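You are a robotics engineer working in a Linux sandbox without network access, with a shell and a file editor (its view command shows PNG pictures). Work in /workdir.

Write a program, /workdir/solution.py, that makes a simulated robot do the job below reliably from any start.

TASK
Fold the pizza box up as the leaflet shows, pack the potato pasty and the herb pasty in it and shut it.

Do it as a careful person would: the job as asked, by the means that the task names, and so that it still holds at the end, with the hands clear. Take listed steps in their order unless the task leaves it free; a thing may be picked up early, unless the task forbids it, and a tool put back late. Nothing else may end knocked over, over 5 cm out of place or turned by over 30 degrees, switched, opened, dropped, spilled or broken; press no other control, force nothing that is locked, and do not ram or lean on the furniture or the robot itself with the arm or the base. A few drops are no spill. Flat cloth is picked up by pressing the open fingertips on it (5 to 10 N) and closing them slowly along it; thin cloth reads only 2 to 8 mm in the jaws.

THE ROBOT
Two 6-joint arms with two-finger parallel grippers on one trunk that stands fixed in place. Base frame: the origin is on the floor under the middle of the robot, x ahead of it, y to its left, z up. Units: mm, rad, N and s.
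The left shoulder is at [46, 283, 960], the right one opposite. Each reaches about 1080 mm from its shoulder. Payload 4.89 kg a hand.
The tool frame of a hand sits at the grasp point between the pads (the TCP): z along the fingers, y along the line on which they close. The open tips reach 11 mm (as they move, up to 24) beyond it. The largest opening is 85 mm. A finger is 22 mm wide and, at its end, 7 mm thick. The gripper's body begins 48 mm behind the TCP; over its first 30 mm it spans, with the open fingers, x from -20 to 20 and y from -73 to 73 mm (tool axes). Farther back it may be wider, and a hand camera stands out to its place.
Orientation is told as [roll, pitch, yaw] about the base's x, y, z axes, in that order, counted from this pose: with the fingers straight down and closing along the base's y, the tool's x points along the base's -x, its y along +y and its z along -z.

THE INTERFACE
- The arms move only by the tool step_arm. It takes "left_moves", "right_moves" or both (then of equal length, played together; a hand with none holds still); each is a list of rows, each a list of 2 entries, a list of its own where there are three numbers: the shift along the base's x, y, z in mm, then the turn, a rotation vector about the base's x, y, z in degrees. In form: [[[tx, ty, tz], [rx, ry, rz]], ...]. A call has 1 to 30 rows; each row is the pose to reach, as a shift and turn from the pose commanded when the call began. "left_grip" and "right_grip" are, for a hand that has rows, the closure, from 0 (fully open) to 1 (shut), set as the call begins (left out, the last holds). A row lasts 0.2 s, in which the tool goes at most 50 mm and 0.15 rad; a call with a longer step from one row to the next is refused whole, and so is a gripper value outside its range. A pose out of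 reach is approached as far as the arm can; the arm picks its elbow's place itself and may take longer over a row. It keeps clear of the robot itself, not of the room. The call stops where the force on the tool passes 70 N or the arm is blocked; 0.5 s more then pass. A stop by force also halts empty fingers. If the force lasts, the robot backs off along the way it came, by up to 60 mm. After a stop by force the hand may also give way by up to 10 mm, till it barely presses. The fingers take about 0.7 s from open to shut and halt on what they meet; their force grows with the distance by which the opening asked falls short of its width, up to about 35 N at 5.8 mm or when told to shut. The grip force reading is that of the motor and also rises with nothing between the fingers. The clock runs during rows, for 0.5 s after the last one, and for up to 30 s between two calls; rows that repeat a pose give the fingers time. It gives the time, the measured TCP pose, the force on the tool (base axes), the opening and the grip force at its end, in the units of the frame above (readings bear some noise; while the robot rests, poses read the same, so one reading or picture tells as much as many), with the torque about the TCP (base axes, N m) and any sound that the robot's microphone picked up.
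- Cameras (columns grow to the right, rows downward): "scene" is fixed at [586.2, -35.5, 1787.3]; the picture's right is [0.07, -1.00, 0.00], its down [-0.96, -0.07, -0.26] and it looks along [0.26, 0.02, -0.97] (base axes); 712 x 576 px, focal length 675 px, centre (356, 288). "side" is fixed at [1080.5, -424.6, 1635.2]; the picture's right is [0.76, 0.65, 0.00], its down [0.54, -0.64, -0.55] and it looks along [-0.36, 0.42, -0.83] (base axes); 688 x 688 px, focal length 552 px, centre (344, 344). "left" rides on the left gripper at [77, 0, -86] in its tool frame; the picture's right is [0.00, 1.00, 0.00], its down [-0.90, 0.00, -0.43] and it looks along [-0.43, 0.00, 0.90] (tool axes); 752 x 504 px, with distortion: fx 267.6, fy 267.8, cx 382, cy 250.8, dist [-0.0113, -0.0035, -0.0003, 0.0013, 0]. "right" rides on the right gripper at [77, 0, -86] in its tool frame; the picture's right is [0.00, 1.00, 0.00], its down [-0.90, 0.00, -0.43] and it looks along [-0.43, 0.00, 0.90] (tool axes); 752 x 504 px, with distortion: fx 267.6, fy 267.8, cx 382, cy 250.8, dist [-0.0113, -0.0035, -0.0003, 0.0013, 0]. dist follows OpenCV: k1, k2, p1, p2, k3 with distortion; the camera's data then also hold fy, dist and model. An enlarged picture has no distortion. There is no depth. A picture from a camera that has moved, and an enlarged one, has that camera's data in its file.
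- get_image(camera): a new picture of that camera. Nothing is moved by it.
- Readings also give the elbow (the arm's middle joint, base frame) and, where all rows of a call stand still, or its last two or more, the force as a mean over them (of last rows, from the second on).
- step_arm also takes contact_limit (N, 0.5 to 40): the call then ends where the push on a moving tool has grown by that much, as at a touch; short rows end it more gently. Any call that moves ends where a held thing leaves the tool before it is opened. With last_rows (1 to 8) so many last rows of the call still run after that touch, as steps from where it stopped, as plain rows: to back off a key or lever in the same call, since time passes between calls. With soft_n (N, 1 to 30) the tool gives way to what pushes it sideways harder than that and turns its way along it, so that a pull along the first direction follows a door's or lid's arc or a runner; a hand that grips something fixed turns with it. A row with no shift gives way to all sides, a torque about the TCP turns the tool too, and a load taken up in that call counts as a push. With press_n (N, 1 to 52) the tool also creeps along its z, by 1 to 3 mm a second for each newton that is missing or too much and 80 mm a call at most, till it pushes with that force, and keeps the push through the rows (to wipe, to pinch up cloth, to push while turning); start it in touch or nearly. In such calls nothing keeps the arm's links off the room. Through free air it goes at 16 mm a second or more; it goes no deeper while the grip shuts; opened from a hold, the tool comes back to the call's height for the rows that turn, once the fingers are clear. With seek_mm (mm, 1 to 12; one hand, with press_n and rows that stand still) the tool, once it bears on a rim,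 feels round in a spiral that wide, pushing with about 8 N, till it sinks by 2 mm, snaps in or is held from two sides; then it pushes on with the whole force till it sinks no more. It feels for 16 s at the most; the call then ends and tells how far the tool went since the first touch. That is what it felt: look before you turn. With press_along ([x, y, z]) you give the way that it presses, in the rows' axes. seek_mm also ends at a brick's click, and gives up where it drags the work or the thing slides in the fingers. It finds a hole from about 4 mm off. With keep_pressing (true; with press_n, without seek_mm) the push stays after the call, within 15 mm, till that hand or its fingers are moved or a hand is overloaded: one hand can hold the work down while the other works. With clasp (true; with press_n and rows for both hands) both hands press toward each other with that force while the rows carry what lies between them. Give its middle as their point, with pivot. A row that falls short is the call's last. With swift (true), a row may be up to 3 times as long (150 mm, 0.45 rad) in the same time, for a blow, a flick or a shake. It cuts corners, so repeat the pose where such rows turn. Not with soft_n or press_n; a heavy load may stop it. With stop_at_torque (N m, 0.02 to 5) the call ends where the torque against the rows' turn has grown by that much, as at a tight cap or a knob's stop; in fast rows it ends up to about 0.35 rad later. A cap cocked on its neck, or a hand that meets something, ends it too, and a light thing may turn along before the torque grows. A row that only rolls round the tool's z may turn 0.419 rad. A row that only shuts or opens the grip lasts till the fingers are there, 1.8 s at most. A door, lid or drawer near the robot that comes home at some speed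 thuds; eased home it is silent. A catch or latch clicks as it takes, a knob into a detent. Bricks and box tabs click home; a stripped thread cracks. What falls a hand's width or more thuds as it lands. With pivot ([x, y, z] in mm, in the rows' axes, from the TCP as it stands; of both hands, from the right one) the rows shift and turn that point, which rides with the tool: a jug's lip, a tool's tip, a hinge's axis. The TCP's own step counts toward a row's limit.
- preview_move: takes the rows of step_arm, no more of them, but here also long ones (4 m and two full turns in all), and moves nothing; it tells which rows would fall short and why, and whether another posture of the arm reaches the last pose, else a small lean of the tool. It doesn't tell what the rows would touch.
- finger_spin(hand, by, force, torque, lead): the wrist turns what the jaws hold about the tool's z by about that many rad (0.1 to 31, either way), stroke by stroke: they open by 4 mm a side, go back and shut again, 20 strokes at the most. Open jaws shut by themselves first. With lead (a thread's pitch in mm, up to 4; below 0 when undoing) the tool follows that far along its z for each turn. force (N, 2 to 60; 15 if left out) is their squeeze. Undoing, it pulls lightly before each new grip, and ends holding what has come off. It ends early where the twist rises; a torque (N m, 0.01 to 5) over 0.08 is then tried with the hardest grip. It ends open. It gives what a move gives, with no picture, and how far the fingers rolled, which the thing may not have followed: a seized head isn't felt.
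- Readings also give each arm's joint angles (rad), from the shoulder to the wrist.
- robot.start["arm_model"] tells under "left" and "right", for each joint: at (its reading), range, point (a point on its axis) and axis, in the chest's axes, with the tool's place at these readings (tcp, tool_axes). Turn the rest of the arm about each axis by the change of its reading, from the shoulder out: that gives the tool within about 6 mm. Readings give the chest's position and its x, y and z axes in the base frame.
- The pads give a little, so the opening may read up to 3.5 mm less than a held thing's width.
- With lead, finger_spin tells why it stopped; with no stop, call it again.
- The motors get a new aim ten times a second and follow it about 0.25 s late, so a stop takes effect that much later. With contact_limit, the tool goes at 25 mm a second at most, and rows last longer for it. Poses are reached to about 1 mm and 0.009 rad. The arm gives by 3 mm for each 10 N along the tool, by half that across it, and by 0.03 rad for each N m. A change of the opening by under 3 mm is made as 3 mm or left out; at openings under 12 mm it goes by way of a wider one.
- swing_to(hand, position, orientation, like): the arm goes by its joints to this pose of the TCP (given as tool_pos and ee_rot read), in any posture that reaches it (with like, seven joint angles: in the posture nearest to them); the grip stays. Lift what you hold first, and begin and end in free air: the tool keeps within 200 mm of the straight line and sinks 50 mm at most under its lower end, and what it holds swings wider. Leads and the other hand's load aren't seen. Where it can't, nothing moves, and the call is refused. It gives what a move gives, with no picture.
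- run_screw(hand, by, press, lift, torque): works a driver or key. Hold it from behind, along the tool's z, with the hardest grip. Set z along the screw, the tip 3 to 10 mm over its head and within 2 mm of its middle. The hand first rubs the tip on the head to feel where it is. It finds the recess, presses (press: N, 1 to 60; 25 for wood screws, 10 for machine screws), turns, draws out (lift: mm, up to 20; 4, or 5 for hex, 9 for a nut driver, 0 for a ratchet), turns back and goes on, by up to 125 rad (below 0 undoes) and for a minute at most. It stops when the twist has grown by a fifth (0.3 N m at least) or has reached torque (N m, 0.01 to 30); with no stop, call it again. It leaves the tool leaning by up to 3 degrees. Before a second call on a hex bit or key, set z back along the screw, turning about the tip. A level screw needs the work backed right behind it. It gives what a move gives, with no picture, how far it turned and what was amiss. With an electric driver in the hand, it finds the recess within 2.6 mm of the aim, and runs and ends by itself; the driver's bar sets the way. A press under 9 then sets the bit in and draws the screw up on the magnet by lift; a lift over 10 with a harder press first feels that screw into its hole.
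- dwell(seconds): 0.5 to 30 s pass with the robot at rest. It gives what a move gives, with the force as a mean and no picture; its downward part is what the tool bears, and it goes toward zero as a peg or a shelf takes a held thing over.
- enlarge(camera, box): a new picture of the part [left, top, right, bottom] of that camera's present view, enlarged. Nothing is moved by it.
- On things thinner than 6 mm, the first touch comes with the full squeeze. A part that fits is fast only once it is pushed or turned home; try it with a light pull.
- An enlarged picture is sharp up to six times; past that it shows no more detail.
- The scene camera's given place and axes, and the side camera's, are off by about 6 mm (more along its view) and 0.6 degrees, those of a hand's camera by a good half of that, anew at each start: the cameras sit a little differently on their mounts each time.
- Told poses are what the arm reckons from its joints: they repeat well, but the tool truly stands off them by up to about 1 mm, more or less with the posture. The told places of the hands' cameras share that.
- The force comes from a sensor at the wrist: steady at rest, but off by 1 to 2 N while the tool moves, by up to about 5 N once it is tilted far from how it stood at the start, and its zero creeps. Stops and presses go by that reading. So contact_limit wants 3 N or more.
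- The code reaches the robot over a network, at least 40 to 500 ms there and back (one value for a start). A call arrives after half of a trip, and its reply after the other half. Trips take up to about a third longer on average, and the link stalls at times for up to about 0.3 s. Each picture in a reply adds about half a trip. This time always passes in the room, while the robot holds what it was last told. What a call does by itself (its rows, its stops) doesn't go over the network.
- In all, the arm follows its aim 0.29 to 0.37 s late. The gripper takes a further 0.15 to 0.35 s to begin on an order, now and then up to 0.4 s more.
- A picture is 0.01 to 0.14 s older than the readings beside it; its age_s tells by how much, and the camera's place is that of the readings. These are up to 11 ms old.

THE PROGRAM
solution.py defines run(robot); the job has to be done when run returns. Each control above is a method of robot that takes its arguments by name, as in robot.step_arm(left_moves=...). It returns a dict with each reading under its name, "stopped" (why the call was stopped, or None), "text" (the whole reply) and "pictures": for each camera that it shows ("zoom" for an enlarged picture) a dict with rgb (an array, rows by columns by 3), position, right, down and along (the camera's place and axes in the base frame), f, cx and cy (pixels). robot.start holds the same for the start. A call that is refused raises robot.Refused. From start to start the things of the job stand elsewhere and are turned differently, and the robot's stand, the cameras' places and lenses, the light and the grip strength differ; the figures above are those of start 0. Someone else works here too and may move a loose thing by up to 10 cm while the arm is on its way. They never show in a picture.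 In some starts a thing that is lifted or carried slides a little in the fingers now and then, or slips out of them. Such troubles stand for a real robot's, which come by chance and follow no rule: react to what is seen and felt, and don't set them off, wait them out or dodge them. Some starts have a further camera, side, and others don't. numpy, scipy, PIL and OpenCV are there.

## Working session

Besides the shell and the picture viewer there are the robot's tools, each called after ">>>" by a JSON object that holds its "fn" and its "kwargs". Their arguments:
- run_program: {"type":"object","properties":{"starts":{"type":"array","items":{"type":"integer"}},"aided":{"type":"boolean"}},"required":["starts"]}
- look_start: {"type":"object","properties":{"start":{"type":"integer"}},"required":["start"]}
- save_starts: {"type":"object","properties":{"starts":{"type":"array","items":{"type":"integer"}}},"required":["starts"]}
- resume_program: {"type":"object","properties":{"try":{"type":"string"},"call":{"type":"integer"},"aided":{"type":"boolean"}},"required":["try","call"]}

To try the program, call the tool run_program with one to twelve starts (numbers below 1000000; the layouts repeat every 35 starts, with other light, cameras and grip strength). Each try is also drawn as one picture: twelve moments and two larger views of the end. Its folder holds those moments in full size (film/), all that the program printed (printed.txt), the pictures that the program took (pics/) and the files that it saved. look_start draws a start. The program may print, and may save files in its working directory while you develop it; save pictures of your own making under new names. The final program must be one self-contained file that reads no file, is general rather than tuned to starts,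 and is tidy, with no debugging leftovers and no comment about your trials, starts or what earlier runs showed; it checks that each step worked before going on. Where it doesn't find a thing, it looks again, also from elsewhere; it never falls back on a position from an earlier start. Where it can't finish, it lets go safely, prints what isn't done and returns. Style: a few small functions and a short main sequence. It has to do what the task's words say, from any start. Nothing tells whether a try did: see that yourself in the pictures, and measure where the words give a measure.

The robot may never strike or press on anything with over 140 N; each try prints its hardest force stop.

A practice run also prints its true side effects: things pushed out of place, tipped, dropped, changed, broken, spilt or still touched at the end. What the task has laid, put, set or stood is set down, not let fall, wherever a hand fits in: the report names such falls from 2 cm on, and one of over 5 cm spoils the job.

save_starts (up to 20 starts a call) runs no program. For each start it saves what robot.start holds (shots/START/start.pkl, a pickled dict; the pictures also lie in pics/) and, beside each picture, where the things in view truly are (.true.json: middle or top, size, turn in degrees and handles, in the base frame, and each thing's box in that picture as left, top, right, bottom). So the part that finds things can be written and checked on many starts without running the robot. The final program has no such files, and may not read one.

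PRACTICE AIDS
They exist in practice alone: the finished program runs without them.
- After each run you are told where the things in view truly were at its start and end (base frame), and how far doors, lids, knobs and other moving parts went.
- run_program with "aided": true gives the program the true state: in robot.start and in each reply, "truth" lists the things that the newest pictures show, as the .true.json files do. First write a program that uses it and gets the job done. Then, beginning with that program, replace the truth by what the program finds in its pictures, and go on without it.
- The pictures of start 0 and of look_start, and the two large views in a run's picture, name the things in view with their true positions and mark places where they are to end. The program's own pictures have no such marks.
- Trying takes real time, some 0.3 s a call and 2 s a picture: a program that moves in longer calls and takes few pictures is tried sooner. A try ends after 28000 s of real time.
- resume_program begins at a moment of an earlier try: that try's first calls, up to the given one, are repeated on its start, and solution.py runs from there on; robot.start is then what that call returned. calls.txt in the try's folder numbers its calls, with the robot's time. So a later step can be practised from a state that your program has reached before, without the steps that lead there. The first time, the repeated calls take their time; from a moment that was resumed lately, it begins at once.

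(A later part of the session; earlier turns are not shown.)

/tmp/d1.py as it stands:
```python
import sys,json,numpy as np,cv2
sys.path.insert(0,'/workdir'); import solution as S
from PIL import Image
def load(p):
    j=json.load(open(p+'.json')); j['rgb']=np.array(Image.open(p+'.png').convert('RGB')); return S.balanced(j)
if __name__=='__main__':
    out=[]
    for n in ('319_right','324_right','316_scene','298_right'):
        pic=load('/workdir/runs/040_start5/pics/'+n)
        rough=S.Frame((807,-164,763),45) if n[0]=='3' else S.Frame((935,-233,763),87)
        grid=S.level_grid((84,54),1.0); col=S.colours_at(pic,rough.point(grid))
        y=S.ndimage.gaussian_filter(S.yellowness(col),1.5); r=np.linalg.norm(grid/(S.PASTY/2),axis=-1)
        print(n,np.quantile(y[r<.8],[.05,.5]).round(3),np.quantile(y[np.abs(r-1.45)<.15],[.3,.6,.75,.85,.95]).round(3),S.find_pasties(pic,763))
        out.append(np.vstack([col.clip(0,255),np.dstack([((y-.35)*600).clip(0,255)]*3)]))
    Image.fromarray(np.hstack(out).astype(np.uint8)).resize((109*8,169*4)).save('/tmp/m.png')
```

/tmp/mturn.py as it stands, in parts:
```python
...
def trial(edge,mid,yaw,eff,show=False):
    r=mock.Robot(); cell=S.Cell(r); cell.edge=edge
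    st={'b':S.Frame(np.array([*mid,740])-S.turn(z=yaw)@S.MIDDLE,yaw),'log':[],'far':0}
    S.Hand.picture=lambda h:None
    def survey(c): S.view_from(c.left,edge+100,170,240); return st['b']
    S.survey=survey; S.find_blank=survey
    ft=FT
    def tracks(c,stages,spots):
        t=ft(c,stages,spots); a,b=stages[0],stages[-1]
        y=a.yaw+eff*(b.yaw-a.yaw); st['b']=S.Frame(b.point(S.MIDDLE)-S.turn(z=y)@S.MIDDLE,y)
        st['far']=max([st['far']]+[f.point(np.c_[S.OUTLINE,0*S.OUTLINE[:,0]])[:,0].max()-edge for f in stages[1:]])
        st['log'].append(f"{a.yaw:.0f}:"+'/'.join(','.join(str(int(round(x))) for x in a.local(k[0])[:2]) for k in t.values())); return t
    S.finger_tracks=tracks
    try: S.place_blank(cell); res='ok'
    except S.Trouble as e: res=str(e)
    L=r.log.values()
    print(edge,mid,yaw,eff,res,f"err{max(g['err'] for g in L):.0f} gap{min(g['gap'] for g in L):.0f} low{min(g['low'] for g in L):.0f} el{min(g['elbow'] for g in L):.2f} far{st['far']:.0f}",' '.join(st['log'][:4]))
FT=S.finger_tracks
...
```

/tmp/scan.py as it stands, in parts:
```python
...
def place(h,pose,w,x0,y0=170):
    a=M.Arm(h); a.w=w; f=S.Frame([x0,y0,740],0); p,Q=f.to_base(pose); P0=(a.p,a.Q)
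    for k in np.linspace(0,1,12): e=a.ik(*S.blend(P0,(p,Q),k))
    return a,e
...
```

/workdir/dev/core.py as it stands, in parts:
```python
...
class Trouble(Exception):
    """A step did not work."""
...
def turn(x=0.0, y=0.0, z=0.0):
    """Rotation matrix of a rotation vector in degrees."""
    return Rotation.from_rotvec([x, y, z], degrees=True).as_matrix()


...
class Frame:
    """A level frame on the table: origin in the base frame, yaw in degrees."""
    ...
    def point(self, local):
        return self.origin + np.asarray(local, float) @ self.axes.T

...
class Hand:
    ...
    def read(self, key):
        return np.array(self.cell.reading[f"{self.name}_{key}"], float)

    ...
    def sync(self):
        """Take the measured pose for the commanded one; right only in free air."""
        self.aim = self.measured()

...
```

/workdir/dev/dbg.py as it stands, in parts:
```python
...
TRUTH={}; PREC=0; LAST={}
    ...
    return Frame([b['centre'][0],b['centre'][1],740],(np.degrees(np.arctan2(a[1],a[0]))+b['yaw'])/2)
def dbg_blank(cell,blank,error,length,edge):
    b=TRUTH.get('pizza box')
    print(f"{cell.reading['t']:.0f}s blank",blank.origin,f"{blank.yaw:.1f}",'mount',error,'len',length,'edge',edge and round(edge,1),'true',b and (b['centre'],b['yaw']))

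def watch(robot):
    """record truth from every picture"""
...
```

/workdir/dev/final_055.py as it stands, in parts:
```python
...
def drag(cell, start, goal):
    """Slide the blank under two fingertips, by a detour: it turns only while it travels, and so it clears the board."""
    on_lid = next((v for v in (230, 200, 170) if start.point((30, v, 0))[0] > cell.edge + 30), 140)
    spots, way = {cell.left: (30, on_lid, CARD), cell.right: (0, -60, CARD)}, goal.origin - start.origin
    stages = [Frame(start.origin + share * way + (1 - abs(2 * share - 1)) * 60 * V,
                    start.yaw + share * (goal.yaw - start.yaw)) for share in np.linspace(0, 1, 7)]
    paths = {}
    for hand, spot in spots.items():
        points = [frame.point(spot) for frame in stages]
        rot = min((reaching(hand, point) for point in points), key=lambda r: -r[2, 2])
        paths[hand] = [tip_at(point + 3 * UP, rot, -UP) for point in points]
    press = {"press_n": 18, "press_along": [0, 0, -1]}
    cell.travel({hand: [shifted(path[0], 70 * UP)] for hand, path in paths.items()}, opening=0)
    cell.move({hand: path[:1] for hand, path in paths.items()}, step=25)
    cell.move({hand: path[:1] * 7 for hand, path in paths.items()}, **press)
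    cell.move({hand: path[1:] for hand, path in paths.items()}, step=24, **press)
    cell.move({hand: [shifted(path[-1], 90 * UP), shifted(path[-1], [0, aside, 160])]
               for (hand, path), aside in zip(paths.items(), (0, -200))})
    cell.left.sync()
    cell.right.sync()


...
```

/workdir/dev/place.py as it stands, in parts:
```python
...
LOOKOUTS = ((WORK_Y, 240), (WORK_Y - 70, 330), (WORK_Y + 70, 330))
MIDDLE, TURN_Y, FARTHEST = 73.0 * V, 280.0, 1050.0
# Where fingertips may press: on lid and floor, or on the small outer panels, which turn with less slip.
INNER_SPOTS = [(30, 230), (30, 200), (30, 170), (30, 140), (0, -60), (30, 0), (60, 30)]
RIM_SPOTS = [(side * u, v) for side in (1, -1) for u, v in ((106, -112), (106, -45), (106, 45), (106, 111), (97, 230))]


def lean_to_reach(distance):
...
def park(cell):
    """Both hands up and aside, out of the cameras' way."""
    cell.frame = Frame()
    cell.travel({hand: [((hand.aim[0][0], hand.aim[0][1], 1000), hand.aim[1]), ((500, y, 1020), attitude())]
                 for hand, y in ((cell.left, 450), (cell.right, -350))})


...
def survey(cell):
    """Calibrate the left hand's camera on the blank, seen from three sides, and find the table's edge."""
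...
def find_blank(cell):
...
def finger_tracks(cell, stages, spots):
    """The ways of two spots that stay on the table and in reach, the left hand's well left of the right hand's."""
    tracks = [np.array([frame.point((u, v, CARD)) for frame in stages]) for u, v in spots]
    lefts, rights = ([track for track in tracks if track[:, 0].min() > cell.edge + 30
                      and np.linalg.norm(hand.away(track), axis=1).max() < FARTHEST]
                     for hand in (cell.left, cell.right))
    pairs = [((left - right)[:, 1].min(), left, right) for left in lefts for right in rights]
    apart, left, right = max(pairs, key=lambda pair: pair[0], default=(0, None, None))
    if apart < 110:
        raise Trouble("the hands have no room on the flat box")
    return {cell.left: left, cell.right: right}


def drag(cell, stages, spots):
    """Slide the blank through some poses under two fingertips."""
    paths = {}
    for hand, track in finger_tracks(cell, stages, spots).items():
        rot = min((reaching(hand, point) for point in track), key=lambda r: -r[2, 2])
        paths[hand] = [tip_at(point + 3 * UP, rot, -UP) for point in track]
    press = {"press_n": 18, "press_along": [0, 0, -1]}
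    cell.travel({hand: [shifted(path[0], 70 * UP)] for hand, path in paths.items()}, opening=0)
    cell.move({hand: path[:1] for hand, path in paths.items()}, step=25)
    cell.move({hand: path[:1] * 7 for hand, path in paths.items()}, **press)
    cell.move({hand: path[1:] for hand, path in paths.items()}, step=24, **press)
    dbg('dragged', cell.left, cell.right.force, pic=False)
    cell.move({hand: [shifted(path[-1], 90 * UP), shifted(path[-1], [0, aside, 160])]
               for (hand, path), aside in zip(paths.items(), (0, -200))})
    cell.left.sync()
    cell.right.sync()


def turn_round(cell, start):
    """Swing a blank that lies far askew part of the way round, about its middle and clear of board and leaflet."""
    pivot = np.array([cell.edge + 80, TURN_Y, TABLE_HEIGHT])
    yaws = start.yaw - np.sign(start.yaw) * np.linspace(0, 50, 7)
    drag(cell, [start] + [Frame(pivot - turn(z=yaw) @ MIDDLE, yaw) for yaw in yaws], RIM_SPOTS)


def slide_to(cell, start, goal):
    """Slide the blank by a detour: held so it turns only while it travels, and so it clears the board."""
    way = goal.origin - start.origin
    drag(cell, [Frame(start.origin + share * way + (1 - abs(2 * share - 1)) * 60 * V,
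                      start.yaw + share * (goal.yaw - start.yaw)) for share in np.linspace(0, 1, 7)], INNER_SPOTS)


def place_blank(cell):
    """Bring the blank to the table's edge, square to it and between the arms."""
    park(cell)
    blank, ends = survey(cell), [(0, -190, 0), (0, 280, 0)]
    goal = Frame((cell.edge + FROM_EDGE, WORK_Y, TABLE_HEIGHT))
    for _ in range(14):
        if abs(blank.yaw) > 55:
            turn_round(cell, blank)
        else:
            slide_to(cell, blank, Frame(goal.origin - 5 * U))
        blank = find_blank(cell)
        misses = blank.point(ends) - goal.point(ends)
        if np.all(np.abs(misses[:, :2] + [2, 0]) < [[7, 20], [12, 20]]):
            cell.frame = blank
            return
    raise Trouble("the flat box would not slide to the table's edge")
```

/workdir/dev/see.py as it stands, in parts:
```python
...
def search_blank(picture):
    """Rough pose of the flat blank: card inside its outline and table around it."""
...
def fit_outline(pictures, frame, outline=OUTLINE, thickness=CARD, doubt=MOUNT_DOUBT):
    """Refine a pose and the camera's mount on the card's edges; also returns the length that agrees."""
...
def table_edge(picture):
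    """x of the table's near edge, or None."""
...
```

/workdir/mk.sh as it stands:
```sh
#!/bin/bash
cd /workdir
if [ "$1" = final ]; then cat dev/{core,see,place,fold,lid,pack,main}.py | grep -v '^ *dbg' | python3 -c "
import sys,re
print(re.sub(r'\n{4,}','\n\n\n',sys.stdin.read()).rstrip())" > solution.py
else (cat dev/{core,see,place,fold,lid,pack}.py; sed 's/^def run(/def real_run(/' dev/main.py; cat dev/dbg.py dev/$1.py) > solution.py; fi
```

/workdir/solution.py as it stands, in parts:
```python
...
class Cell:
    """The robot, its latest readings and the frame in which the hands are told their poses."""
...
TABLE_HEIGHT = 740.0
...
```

```bash
cd /workdir && python3 - <<'E'
p='dev/place.py'; s=open(p).read()
def rep(a,b):
    global s
    assert a in s,a
    s=s.replace(a,b)
rep('''RIM_SPOTS = [(side * u, v) for side in (1, -1) for u, v in ((106, -112), (106, -45), (106, 45), (106, 111), (97, 230))]
''','''RIM_SPOTS = [(side * u, v) for side in (1, -1)
             for u, v in ((45, -111), (106, -112), (106, -45), (106, 45), (106, 111), (45, 111), (97, 230))]
''')
rep('''    if apart < 110:
        raise Trouble("the hands have no room on the flat box")
    return {cell.left: left, cell.right: right}
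''','''    return {cell.left: left, cell.right: right} if apart > HANDS_APART else {}
''')
rep('MIDDLE, TURN_Y, FARTHEST = 73.0 * V, 280.0, 1050.0','MIDDLE, TURN_Y, FARTHEST, HANDS_APART = 73.0 * V, 280.0, 1050.0, 130.0')
rep('''    """Slide the blank through some poses under two fingertips."""''','''    """Slide the blank through some poses under two fingertips; tells whether the hands had room for that."""''')
rep('''    press = {"press_n": 18''','''    if not paths:
        return False
    press = {"press_n": 18''')
rep('''    cell.right.sync()


def turn_round''','''    cell.right.sync()
    return True


def turn_round''')
rep('''    yaws = start.yaw - np.sign(start.yaw) * np.linspace(0, 50, 7)
    drag(cell, [start] + [Frame(pivot - turn(z=yaw) @ MIDDLE, yaw) for yaw in yaws], RIM_SPOTS)
''','''    for by in (50, 35, 20, 0):
        yaws = start.yaw - np.sign(start.yaw) * np.linspace(0, by, 7)
        if drag(cell, [start] + [Frame(pivot - turn(z=yaw) @ MIDDLE, yaw) for yaw in yaws], RIM_SPOTS):
            break
''')
rep('''    drag(cell, [Frame(start.origin + share * way + (1 - abs(2 * share - 1)) * 60 * V,
                      start.yaw + share * (goal.yaw - start.yaw)) for share in np.linspace(0, 1, 7)], INNER_SPOTS)
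''','''    stages = [Frame(start.origin + share * way + (1 - abs(2 * share - 1)) * 60 * V,
                    start.yaw + share * (goal.yaw - start.yaw)) for share in np.linspace(0, 1, 7)]
    return drag(cell, stages, INNER_SPOTS)
''')
rep('''        if abs(blank.yaw) > 55:
            turn_round(cell, blank)
        else:
            slide_to(cell, blank, Frame(goal.origin - 5 * U))
''','''        if abs(blank.yaw) > 55 or not slide_to(cell, blank, Frame(goal.origin - 5 * U)):
            turn_round(cell, blank)
''')
open(p,'w').write(s)
p='/tmp/mturn.py'; s=open(p).read()
rep("t=ft(c,stages,spots); a,b","t=ft(c,stages,spots)\n        if not t: return t\n        a,b")
rep("st['log'][:4]","st['log'][:5]")
open(p,'w').write(s)
E
./mk.sh full; python3 /tmp/mturn.py; cat > /tmp/m35.py <<'E'
import sys,glob; sys.path.insert(0,'/tmp')
from mturn import *
from d1 import load
best={}
for d in sorted(glob.glob('/workdir/runs/0[345]*_start*')):
    s=int(d.split('start')[-1]); f=d+'/pics/009_left'
    if glob.glob(f+'.png') and int(d.split('/')[-1][:3]) in (35,37,39,40,46,55,56,57): best[s%35]=f
for k in sorted(best):
    p=load(best[k]); b,_,n=S.fit_outline([p],S.search_blank(p)); e=S.table_edge(p)
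    print(k,end=' '); trial(round(e),tuple(int(x) for x in b.point(S.MIDDLE)[:2]),round(b.yaw),0.72)
E
python3 /tmp/m35.py
```

```text
570 (740, 220) 176 0.85 ok err0 gap81 low61 el0.73 far354 176:45,-111/-106,111 134:106,-45/-106,45 91:106,111/-106,-45 48:30,140/0,-60 7:30,230/0,-60
570 (740, 220) -178 0.85 ok err0 gap36 low41 el0.60 far354 -178:-106,-45/-97,230 -136:-106,45/106,111 -93:-97,230/106,111 -50:30,230/60,30 -8:30,230/30,0
570 (740, 220) 150 0.85 ok err0 gap90 low38 el0.59 far354 150:106,-112/-106,111 108:106,-45/-106,-112 65:106,111/-45,-111 22:30,230/0,-60 3:30,230/0,-60
570 (740, 220) -150 0.85 ok err0 gap59 low77 el0.78 far353 -150:-106,45/97,230 -108:-106,111/106,111 -65:-97,230/106,45 -35:30,230/30,0 -5:30,230/0,-60
570 (670, 220) 125 0.85 ok err0 gap109 low51 el0.67 far354 125:106,-112/-106,-45 82:106,111/-106,-112 40:30,170/0,-60 6:30,230/0,-60
570 (670, 220) -125 0.85 ok err0 gap57 low78 el0.80 far353 -125:-106,111/106,111 -82:-97,230/106,45 -40:30,230/30,0 -6:30,230/0,-60 -1:30,230/0,-60
570 (670, 220) 100 0.85 ok err0 gap110 low50 el0.67 far354 100:106,-45/-106,-112 58:106,111/-45,-111 15:30,230/0,-60 2:30,230/0,-60
570 (670, 220) -100 0.85 ok err0 gap75 low78 el0.81 far353 -100:-106,111/106,45 -58:-45,111/106,-45 -15:30,230/0,-60 -2:30,230/0,-60
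570 (670, 220) 80 0.85 ok err0 gap109 low77 el0.81 far354 80:106,111/-106,-112 38:30,170/0,-60 6:30,230/0,-60
570 (670, 220) -80 0.85 ok err0 gap57 low78 el0.80 far353 -80:-97,230/106,45 -38:30,230/30,0 -6:30,230/0,-60
570 (670, 220) 60 0.85 ok err0 gap139 low78 el0.83 far346 60:106,111/-45,-111 18:30,230/0,-60 3:30,230/0,-60
570 (670, 220) -60 0.85 ok err0 gap90 low78 el0.82 far341 -60:-45,111/106,-45 -18:30,230/0,-60 -3:30,230/0,-60
570 (670, 220) 54 0.85 ok err0 gap97 low78 el0.81 far329 54:30,170/0,-60 8:30,230/0,-60
570 (670, 220) -54 0.85 ok err0 gap61 low78 el0.86 far325 -54:30,230/60,30 -8:30,230/30,0 -1:30,230/0,-60
680 (850, 220) 176 0.85 ok err0 gap79 low41 el0.62 far354 176:45,-111/-45,111 134:106,-45/-106,45 91:106,111/-106,-45 48:30,140/0,-60 7:30,230/0,-60
680 (850, 220) -178 0.85 ok err0 gap54 low36 el0.57 far354 -178:-106,-45/45,111 -136:-106,45/106,111 -93:-97,230/106,111 -50:30,230/60,30 -8:30,230/30,0
680 (850, 220) 150 0.85 ok err0 gap98 low39 el0.61 far354 150:106,-112/-106,111 108:106,45/-106,45 65:106,111/-45,-111 22:30,230/0,-60 3:30,230/0,-60
680 (850, 220) -150 0.85 ok err0 gap75 low44 el0.65 far353 -150:-106,45/97,230 -108:-106,111/106,111 -65:-97,230/106,45 -35:30,230/30,0 -5:30,230/0,-60
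680 (780, 220) 125 0.85 ok err0 gap115 low31 el0.56 far354 125:106,-45/-106,45 82:106,111/-106,-112 40:30,170/0,-60 6:30,230/0,-60
680 (780, 220) -125 0.85 ok err0 gap74 low58 el0.71 far353 -125:-106,111/106,111 -82:-97,230/106,45 -40:30,230/30,0 -6:30,230/0,-60 -1:30,230/0,-60
680 (780, 220) 100 0.85 ok err0 gap116 low34 el0.57 far354 100:106,45/-106,-45 58:106,111/-45,-111 15:30,230/0,-60 2:30,230/0,-60
680 (780, 220) -100 0.85 ok err0 gap87 low65 el0.74 far353 -100:-106,111/106,45 -58:-45,111/106,-45 -15:30,230/0,-60 -2:30,230/0,-60
680 (780, 220) 80 0.85 ok err0 gap116 low36 el0.60 far354 80:106,111/-106,-112 38:30,170/0,-60 6:30,230/0,-60
680 (780, 220) -80 0.85 ok err0 gap74 low56 el0.70 far353 -80:-97,230/106,45 -38:30,230/30,0 -6:30,230/0,-60
680 (780, 220) 60 0.85 ok err0 gap148 low47 el0.66 far346 60:106,111/-45,-111 18:30,230/0,-60 3:30,230/0,-60
680 (780, 220) -60 0.85 ok err0 gap99 low68 el0.75 far341 -60:-45,111/106,-45 -18:30,230/0,-60 -3:30,230/0,-60
680 (780, 220) 54 0.85 ok err0 gap100 low53 el0.69 far329 54:30,170/0,-60 8:30,230/0,-60
680 (780, 220) -54 0.85 ok err0 gap76 low64 el0.74 far325 -54:30,230/60,30 -8:30,230/30,0 -1:30,230/0,-60
0 577 (778, 111) 4 0.72 ok err0 gap145 low78 el0.95 far315 4:30,230/0,-60
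1 580 (778, 234) 0 0.72 ok err0 gap146 low78 el0.83 far303 0:30,230/0,-60
2 637 (782, 242) 19 0.72 ok err0 gap142 low77 el0.79 far306 19:30,230/0,-60 5:30,230/0,-60
3 627 (765, 258) -13 0.72 ok err0 gap139 low78 el0.88 far277 -13:30,230/0,-60 -4:30,230/0,-60 -1:30,230/0,-60
4 581 (780, 247) 13 0.72 ok err0 gap144 low78 el0.80 far337 13:30,230/0,-60 4:30,230/0,-60
5 583 (801, 139) -17 0.72 ok err0 gap136 low78 el0.91 far354 -17:30,230/0,-60 -5:30,230/0,-60 -1:30,230/0,-60
6 631 (768, 161) 27 0.72 ok err0 gap141 low78 el0.83 far316 27:30,230/0,-60 8:30,230/0,-60
7 578 (808, 119) -20 0.72 ok err0 gap144 low78 el0.86 far371 -20:30,230/0,-60 -6:30,230/0,-60 -2:30,230/0,-60
8 627 (801, 47) -30 0.72 ok err0 gap91 low78 el0.84 far346 -30:30,230/0,-60 -8:30,230/30,0 -2:30,230/0,-60
9 583 (737, 38) -5 0.72 ok err0 gap144 low78 el1.04 far269 -5:30,230/0,-60 -1:30,230/0,-60
10 628 (785, 282) 4 0.72 ok err0 gap157 low77 el0.80 far279 4:30,230/0,-60
11 579 (826, 261) 0 0.72 ok err0 gap160 low76 el0.79 far344 0:30,230/0,-60
12 679 (826, 257) 17 0.72 ok err0 gap148 low64 el0.74 far303 17:30,230/0,-60 5:30,230/0,-60
13 581 (703, 168) 39 0.72 ok err0 gap143 low78 el0.84 far325 39:30,230/0,-60 11:30,230/0,-60 3:30,230/0,-60
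14 578 (794, 118) 5 0.72 ok err0 gap138 low78 el0.85 far331 5:30,230/0,-60
15 633 (771, 284) 50 0.72 ok err0 gap141 low43 el0.63 far354 50:30,230/0,-60 14:30,230/0,-60 4:30,230/0,-60
16 582 (800, 245) 34 0.72 ok err0 gap144 low59 el0.73 far396 34:30,230/0,-60 10:30,230/0,-60 3:30,230/0,-60
17 579 (790, 310) 8 0.72 ok err0 gap144 low72 el0.77 far334 8:30,230/0,-60 2:30,230/0,-60
18 685 (843, 284) -9 0.72 ok err0 gap148 low73 el0.77 far283 -9:30,230/0,-60 -3:30,230/0,-60
19 579 (737, 338) 1 0.72 ok err0 gap156 low78 el0.81 far272 1:30,230/0,-60
20 585 (760, 357) -11 0.72 ok err0 gap144 low77 el0.80 far303 -11:30,230/0,-60 -3:30,230/0,-60
21 580 (813, 288) -6 0.72 ok err0 gap144 low77 el0.79 far337 -6:30,230/0,-60 -2:30,230/0,-60
22 624 (849, 231) -25 0.72 ok err0 gap138 low78 el0.82 far378 -25:30,230/0,-60 -7:30,230/0,-60 -2:30,230/0,-60
23 687 (825, 259) 22 0.72 ok err0 gap150 low59 el0.73 far307 22:30,230/0,-60 6:30,230/0,-60
24 575 (742, 159) -2 0.72 ok err0 gap144 low78 el0.99 far278 -2:30,230/0,-60
25 679 (812, 227) 16 0.72 ok err0 gap148 low76 el0.78 far289 16:30,230/0,-60 4:30,230/0,-60
26 574 (714, 194) 18 0.72 ok err0 gap138 low78 el0.85 far300 18:30,230/0,-60 5:30,230/0,-60
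27 631 (805, 261) -23 0.72 ok err0 gap139 low78 el0.83 far331 -23:30,230/0,-60 -6:30,230/0,-60 -2:30,230/0,-60
28 627 (768, 206) -14 0.72 ok err0 gap139 low78 el0.89 far282 -14:30,230/0,-60 -4:30,230/0,-60 -1:30,230/0,-60
29 631 (847, 291) -9 0.72 ok err0 gap139 low70 el0.76 far331 -9:30,230/0,-60 -3:30,230/0,-60
30 577 (815, 101) -6 0.72 ok err0 gap136 low78 el0.86 far341 -6:30,230/0,-60 -2:30,230/0,-60
31 585 (763, 366) -30 0.72 ok err0 gap85 low78 el0.80 far349 -30:30,230/0,-60 -8:30,230/30,0 -2:30,230/0,-60
32 683 (812, 273) 23 0.72 ok err0 gap149 low60 el0.73 far301 23:30,230/0,-60 6:30,230/0,-60
33 583 (723, 192) 14 0.72 ok err0 gap139 low78 el0.87 far290 14:30,230/0,-60 4:30,230/0,-60
34 629 (807, 208) 176 0.72 ok err0 gap96 low37 el0.60 far354 176:45,-111/-106,111 140:106,-112/-106,45 104:106,45/-106,-45 68:106,111/-106,-112 32:30,200/0,-60
```

```bash
cd /workdir; cat > dev/t13.py <<'E'
def main(robot):
    robot=watch(robot); cell=Cell(robot)
    b=TRUTH['pizza box']
    if abs(b['yaw'])<90:
        sign=-1 if b['yaw']<10 else 1
        park(cell); blank=survey(cell); pivot=np.array([cell.edge+80,TURN_Y,TABLE_HEIGHT])
        slide_to(cell,blank,Frame(pivot-MIDDLE)); blank=find_blank(cell)
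        for _ in range(7):
            if abs(blank.yaw)>150: break
            for by in (50,35,20):
                yaws=blank.yaw+sign*np.linspace(0,min(by,172-abs(blank.yaw)),7)
                if drag(cell,[blank]+[Frame(pivot-turn(z=y)@MIDDLE,y) for y in yaws],RIM_SPOTS): break
            blank=find_blank(cell)
        print('--- scrambled')
    place_blank(cell); print('placed',cell.frame.origin,cell.frame.yaw,cell.edge)
E
sed -i 's/^def dbg_blank(cell,blank,error,length,edge):/def dbg_blank(cell,blank,error,length,edge):/; s/'"'"'mount'"'"',error,/'"'"'mid'"'"',blank.point(MIDDLE)[:2]-[cell.edge or 0,0],/' dev/dbg.py; ./mk.sh t13; python3 -m py_compile solution.py
```

```text
(no output)
```

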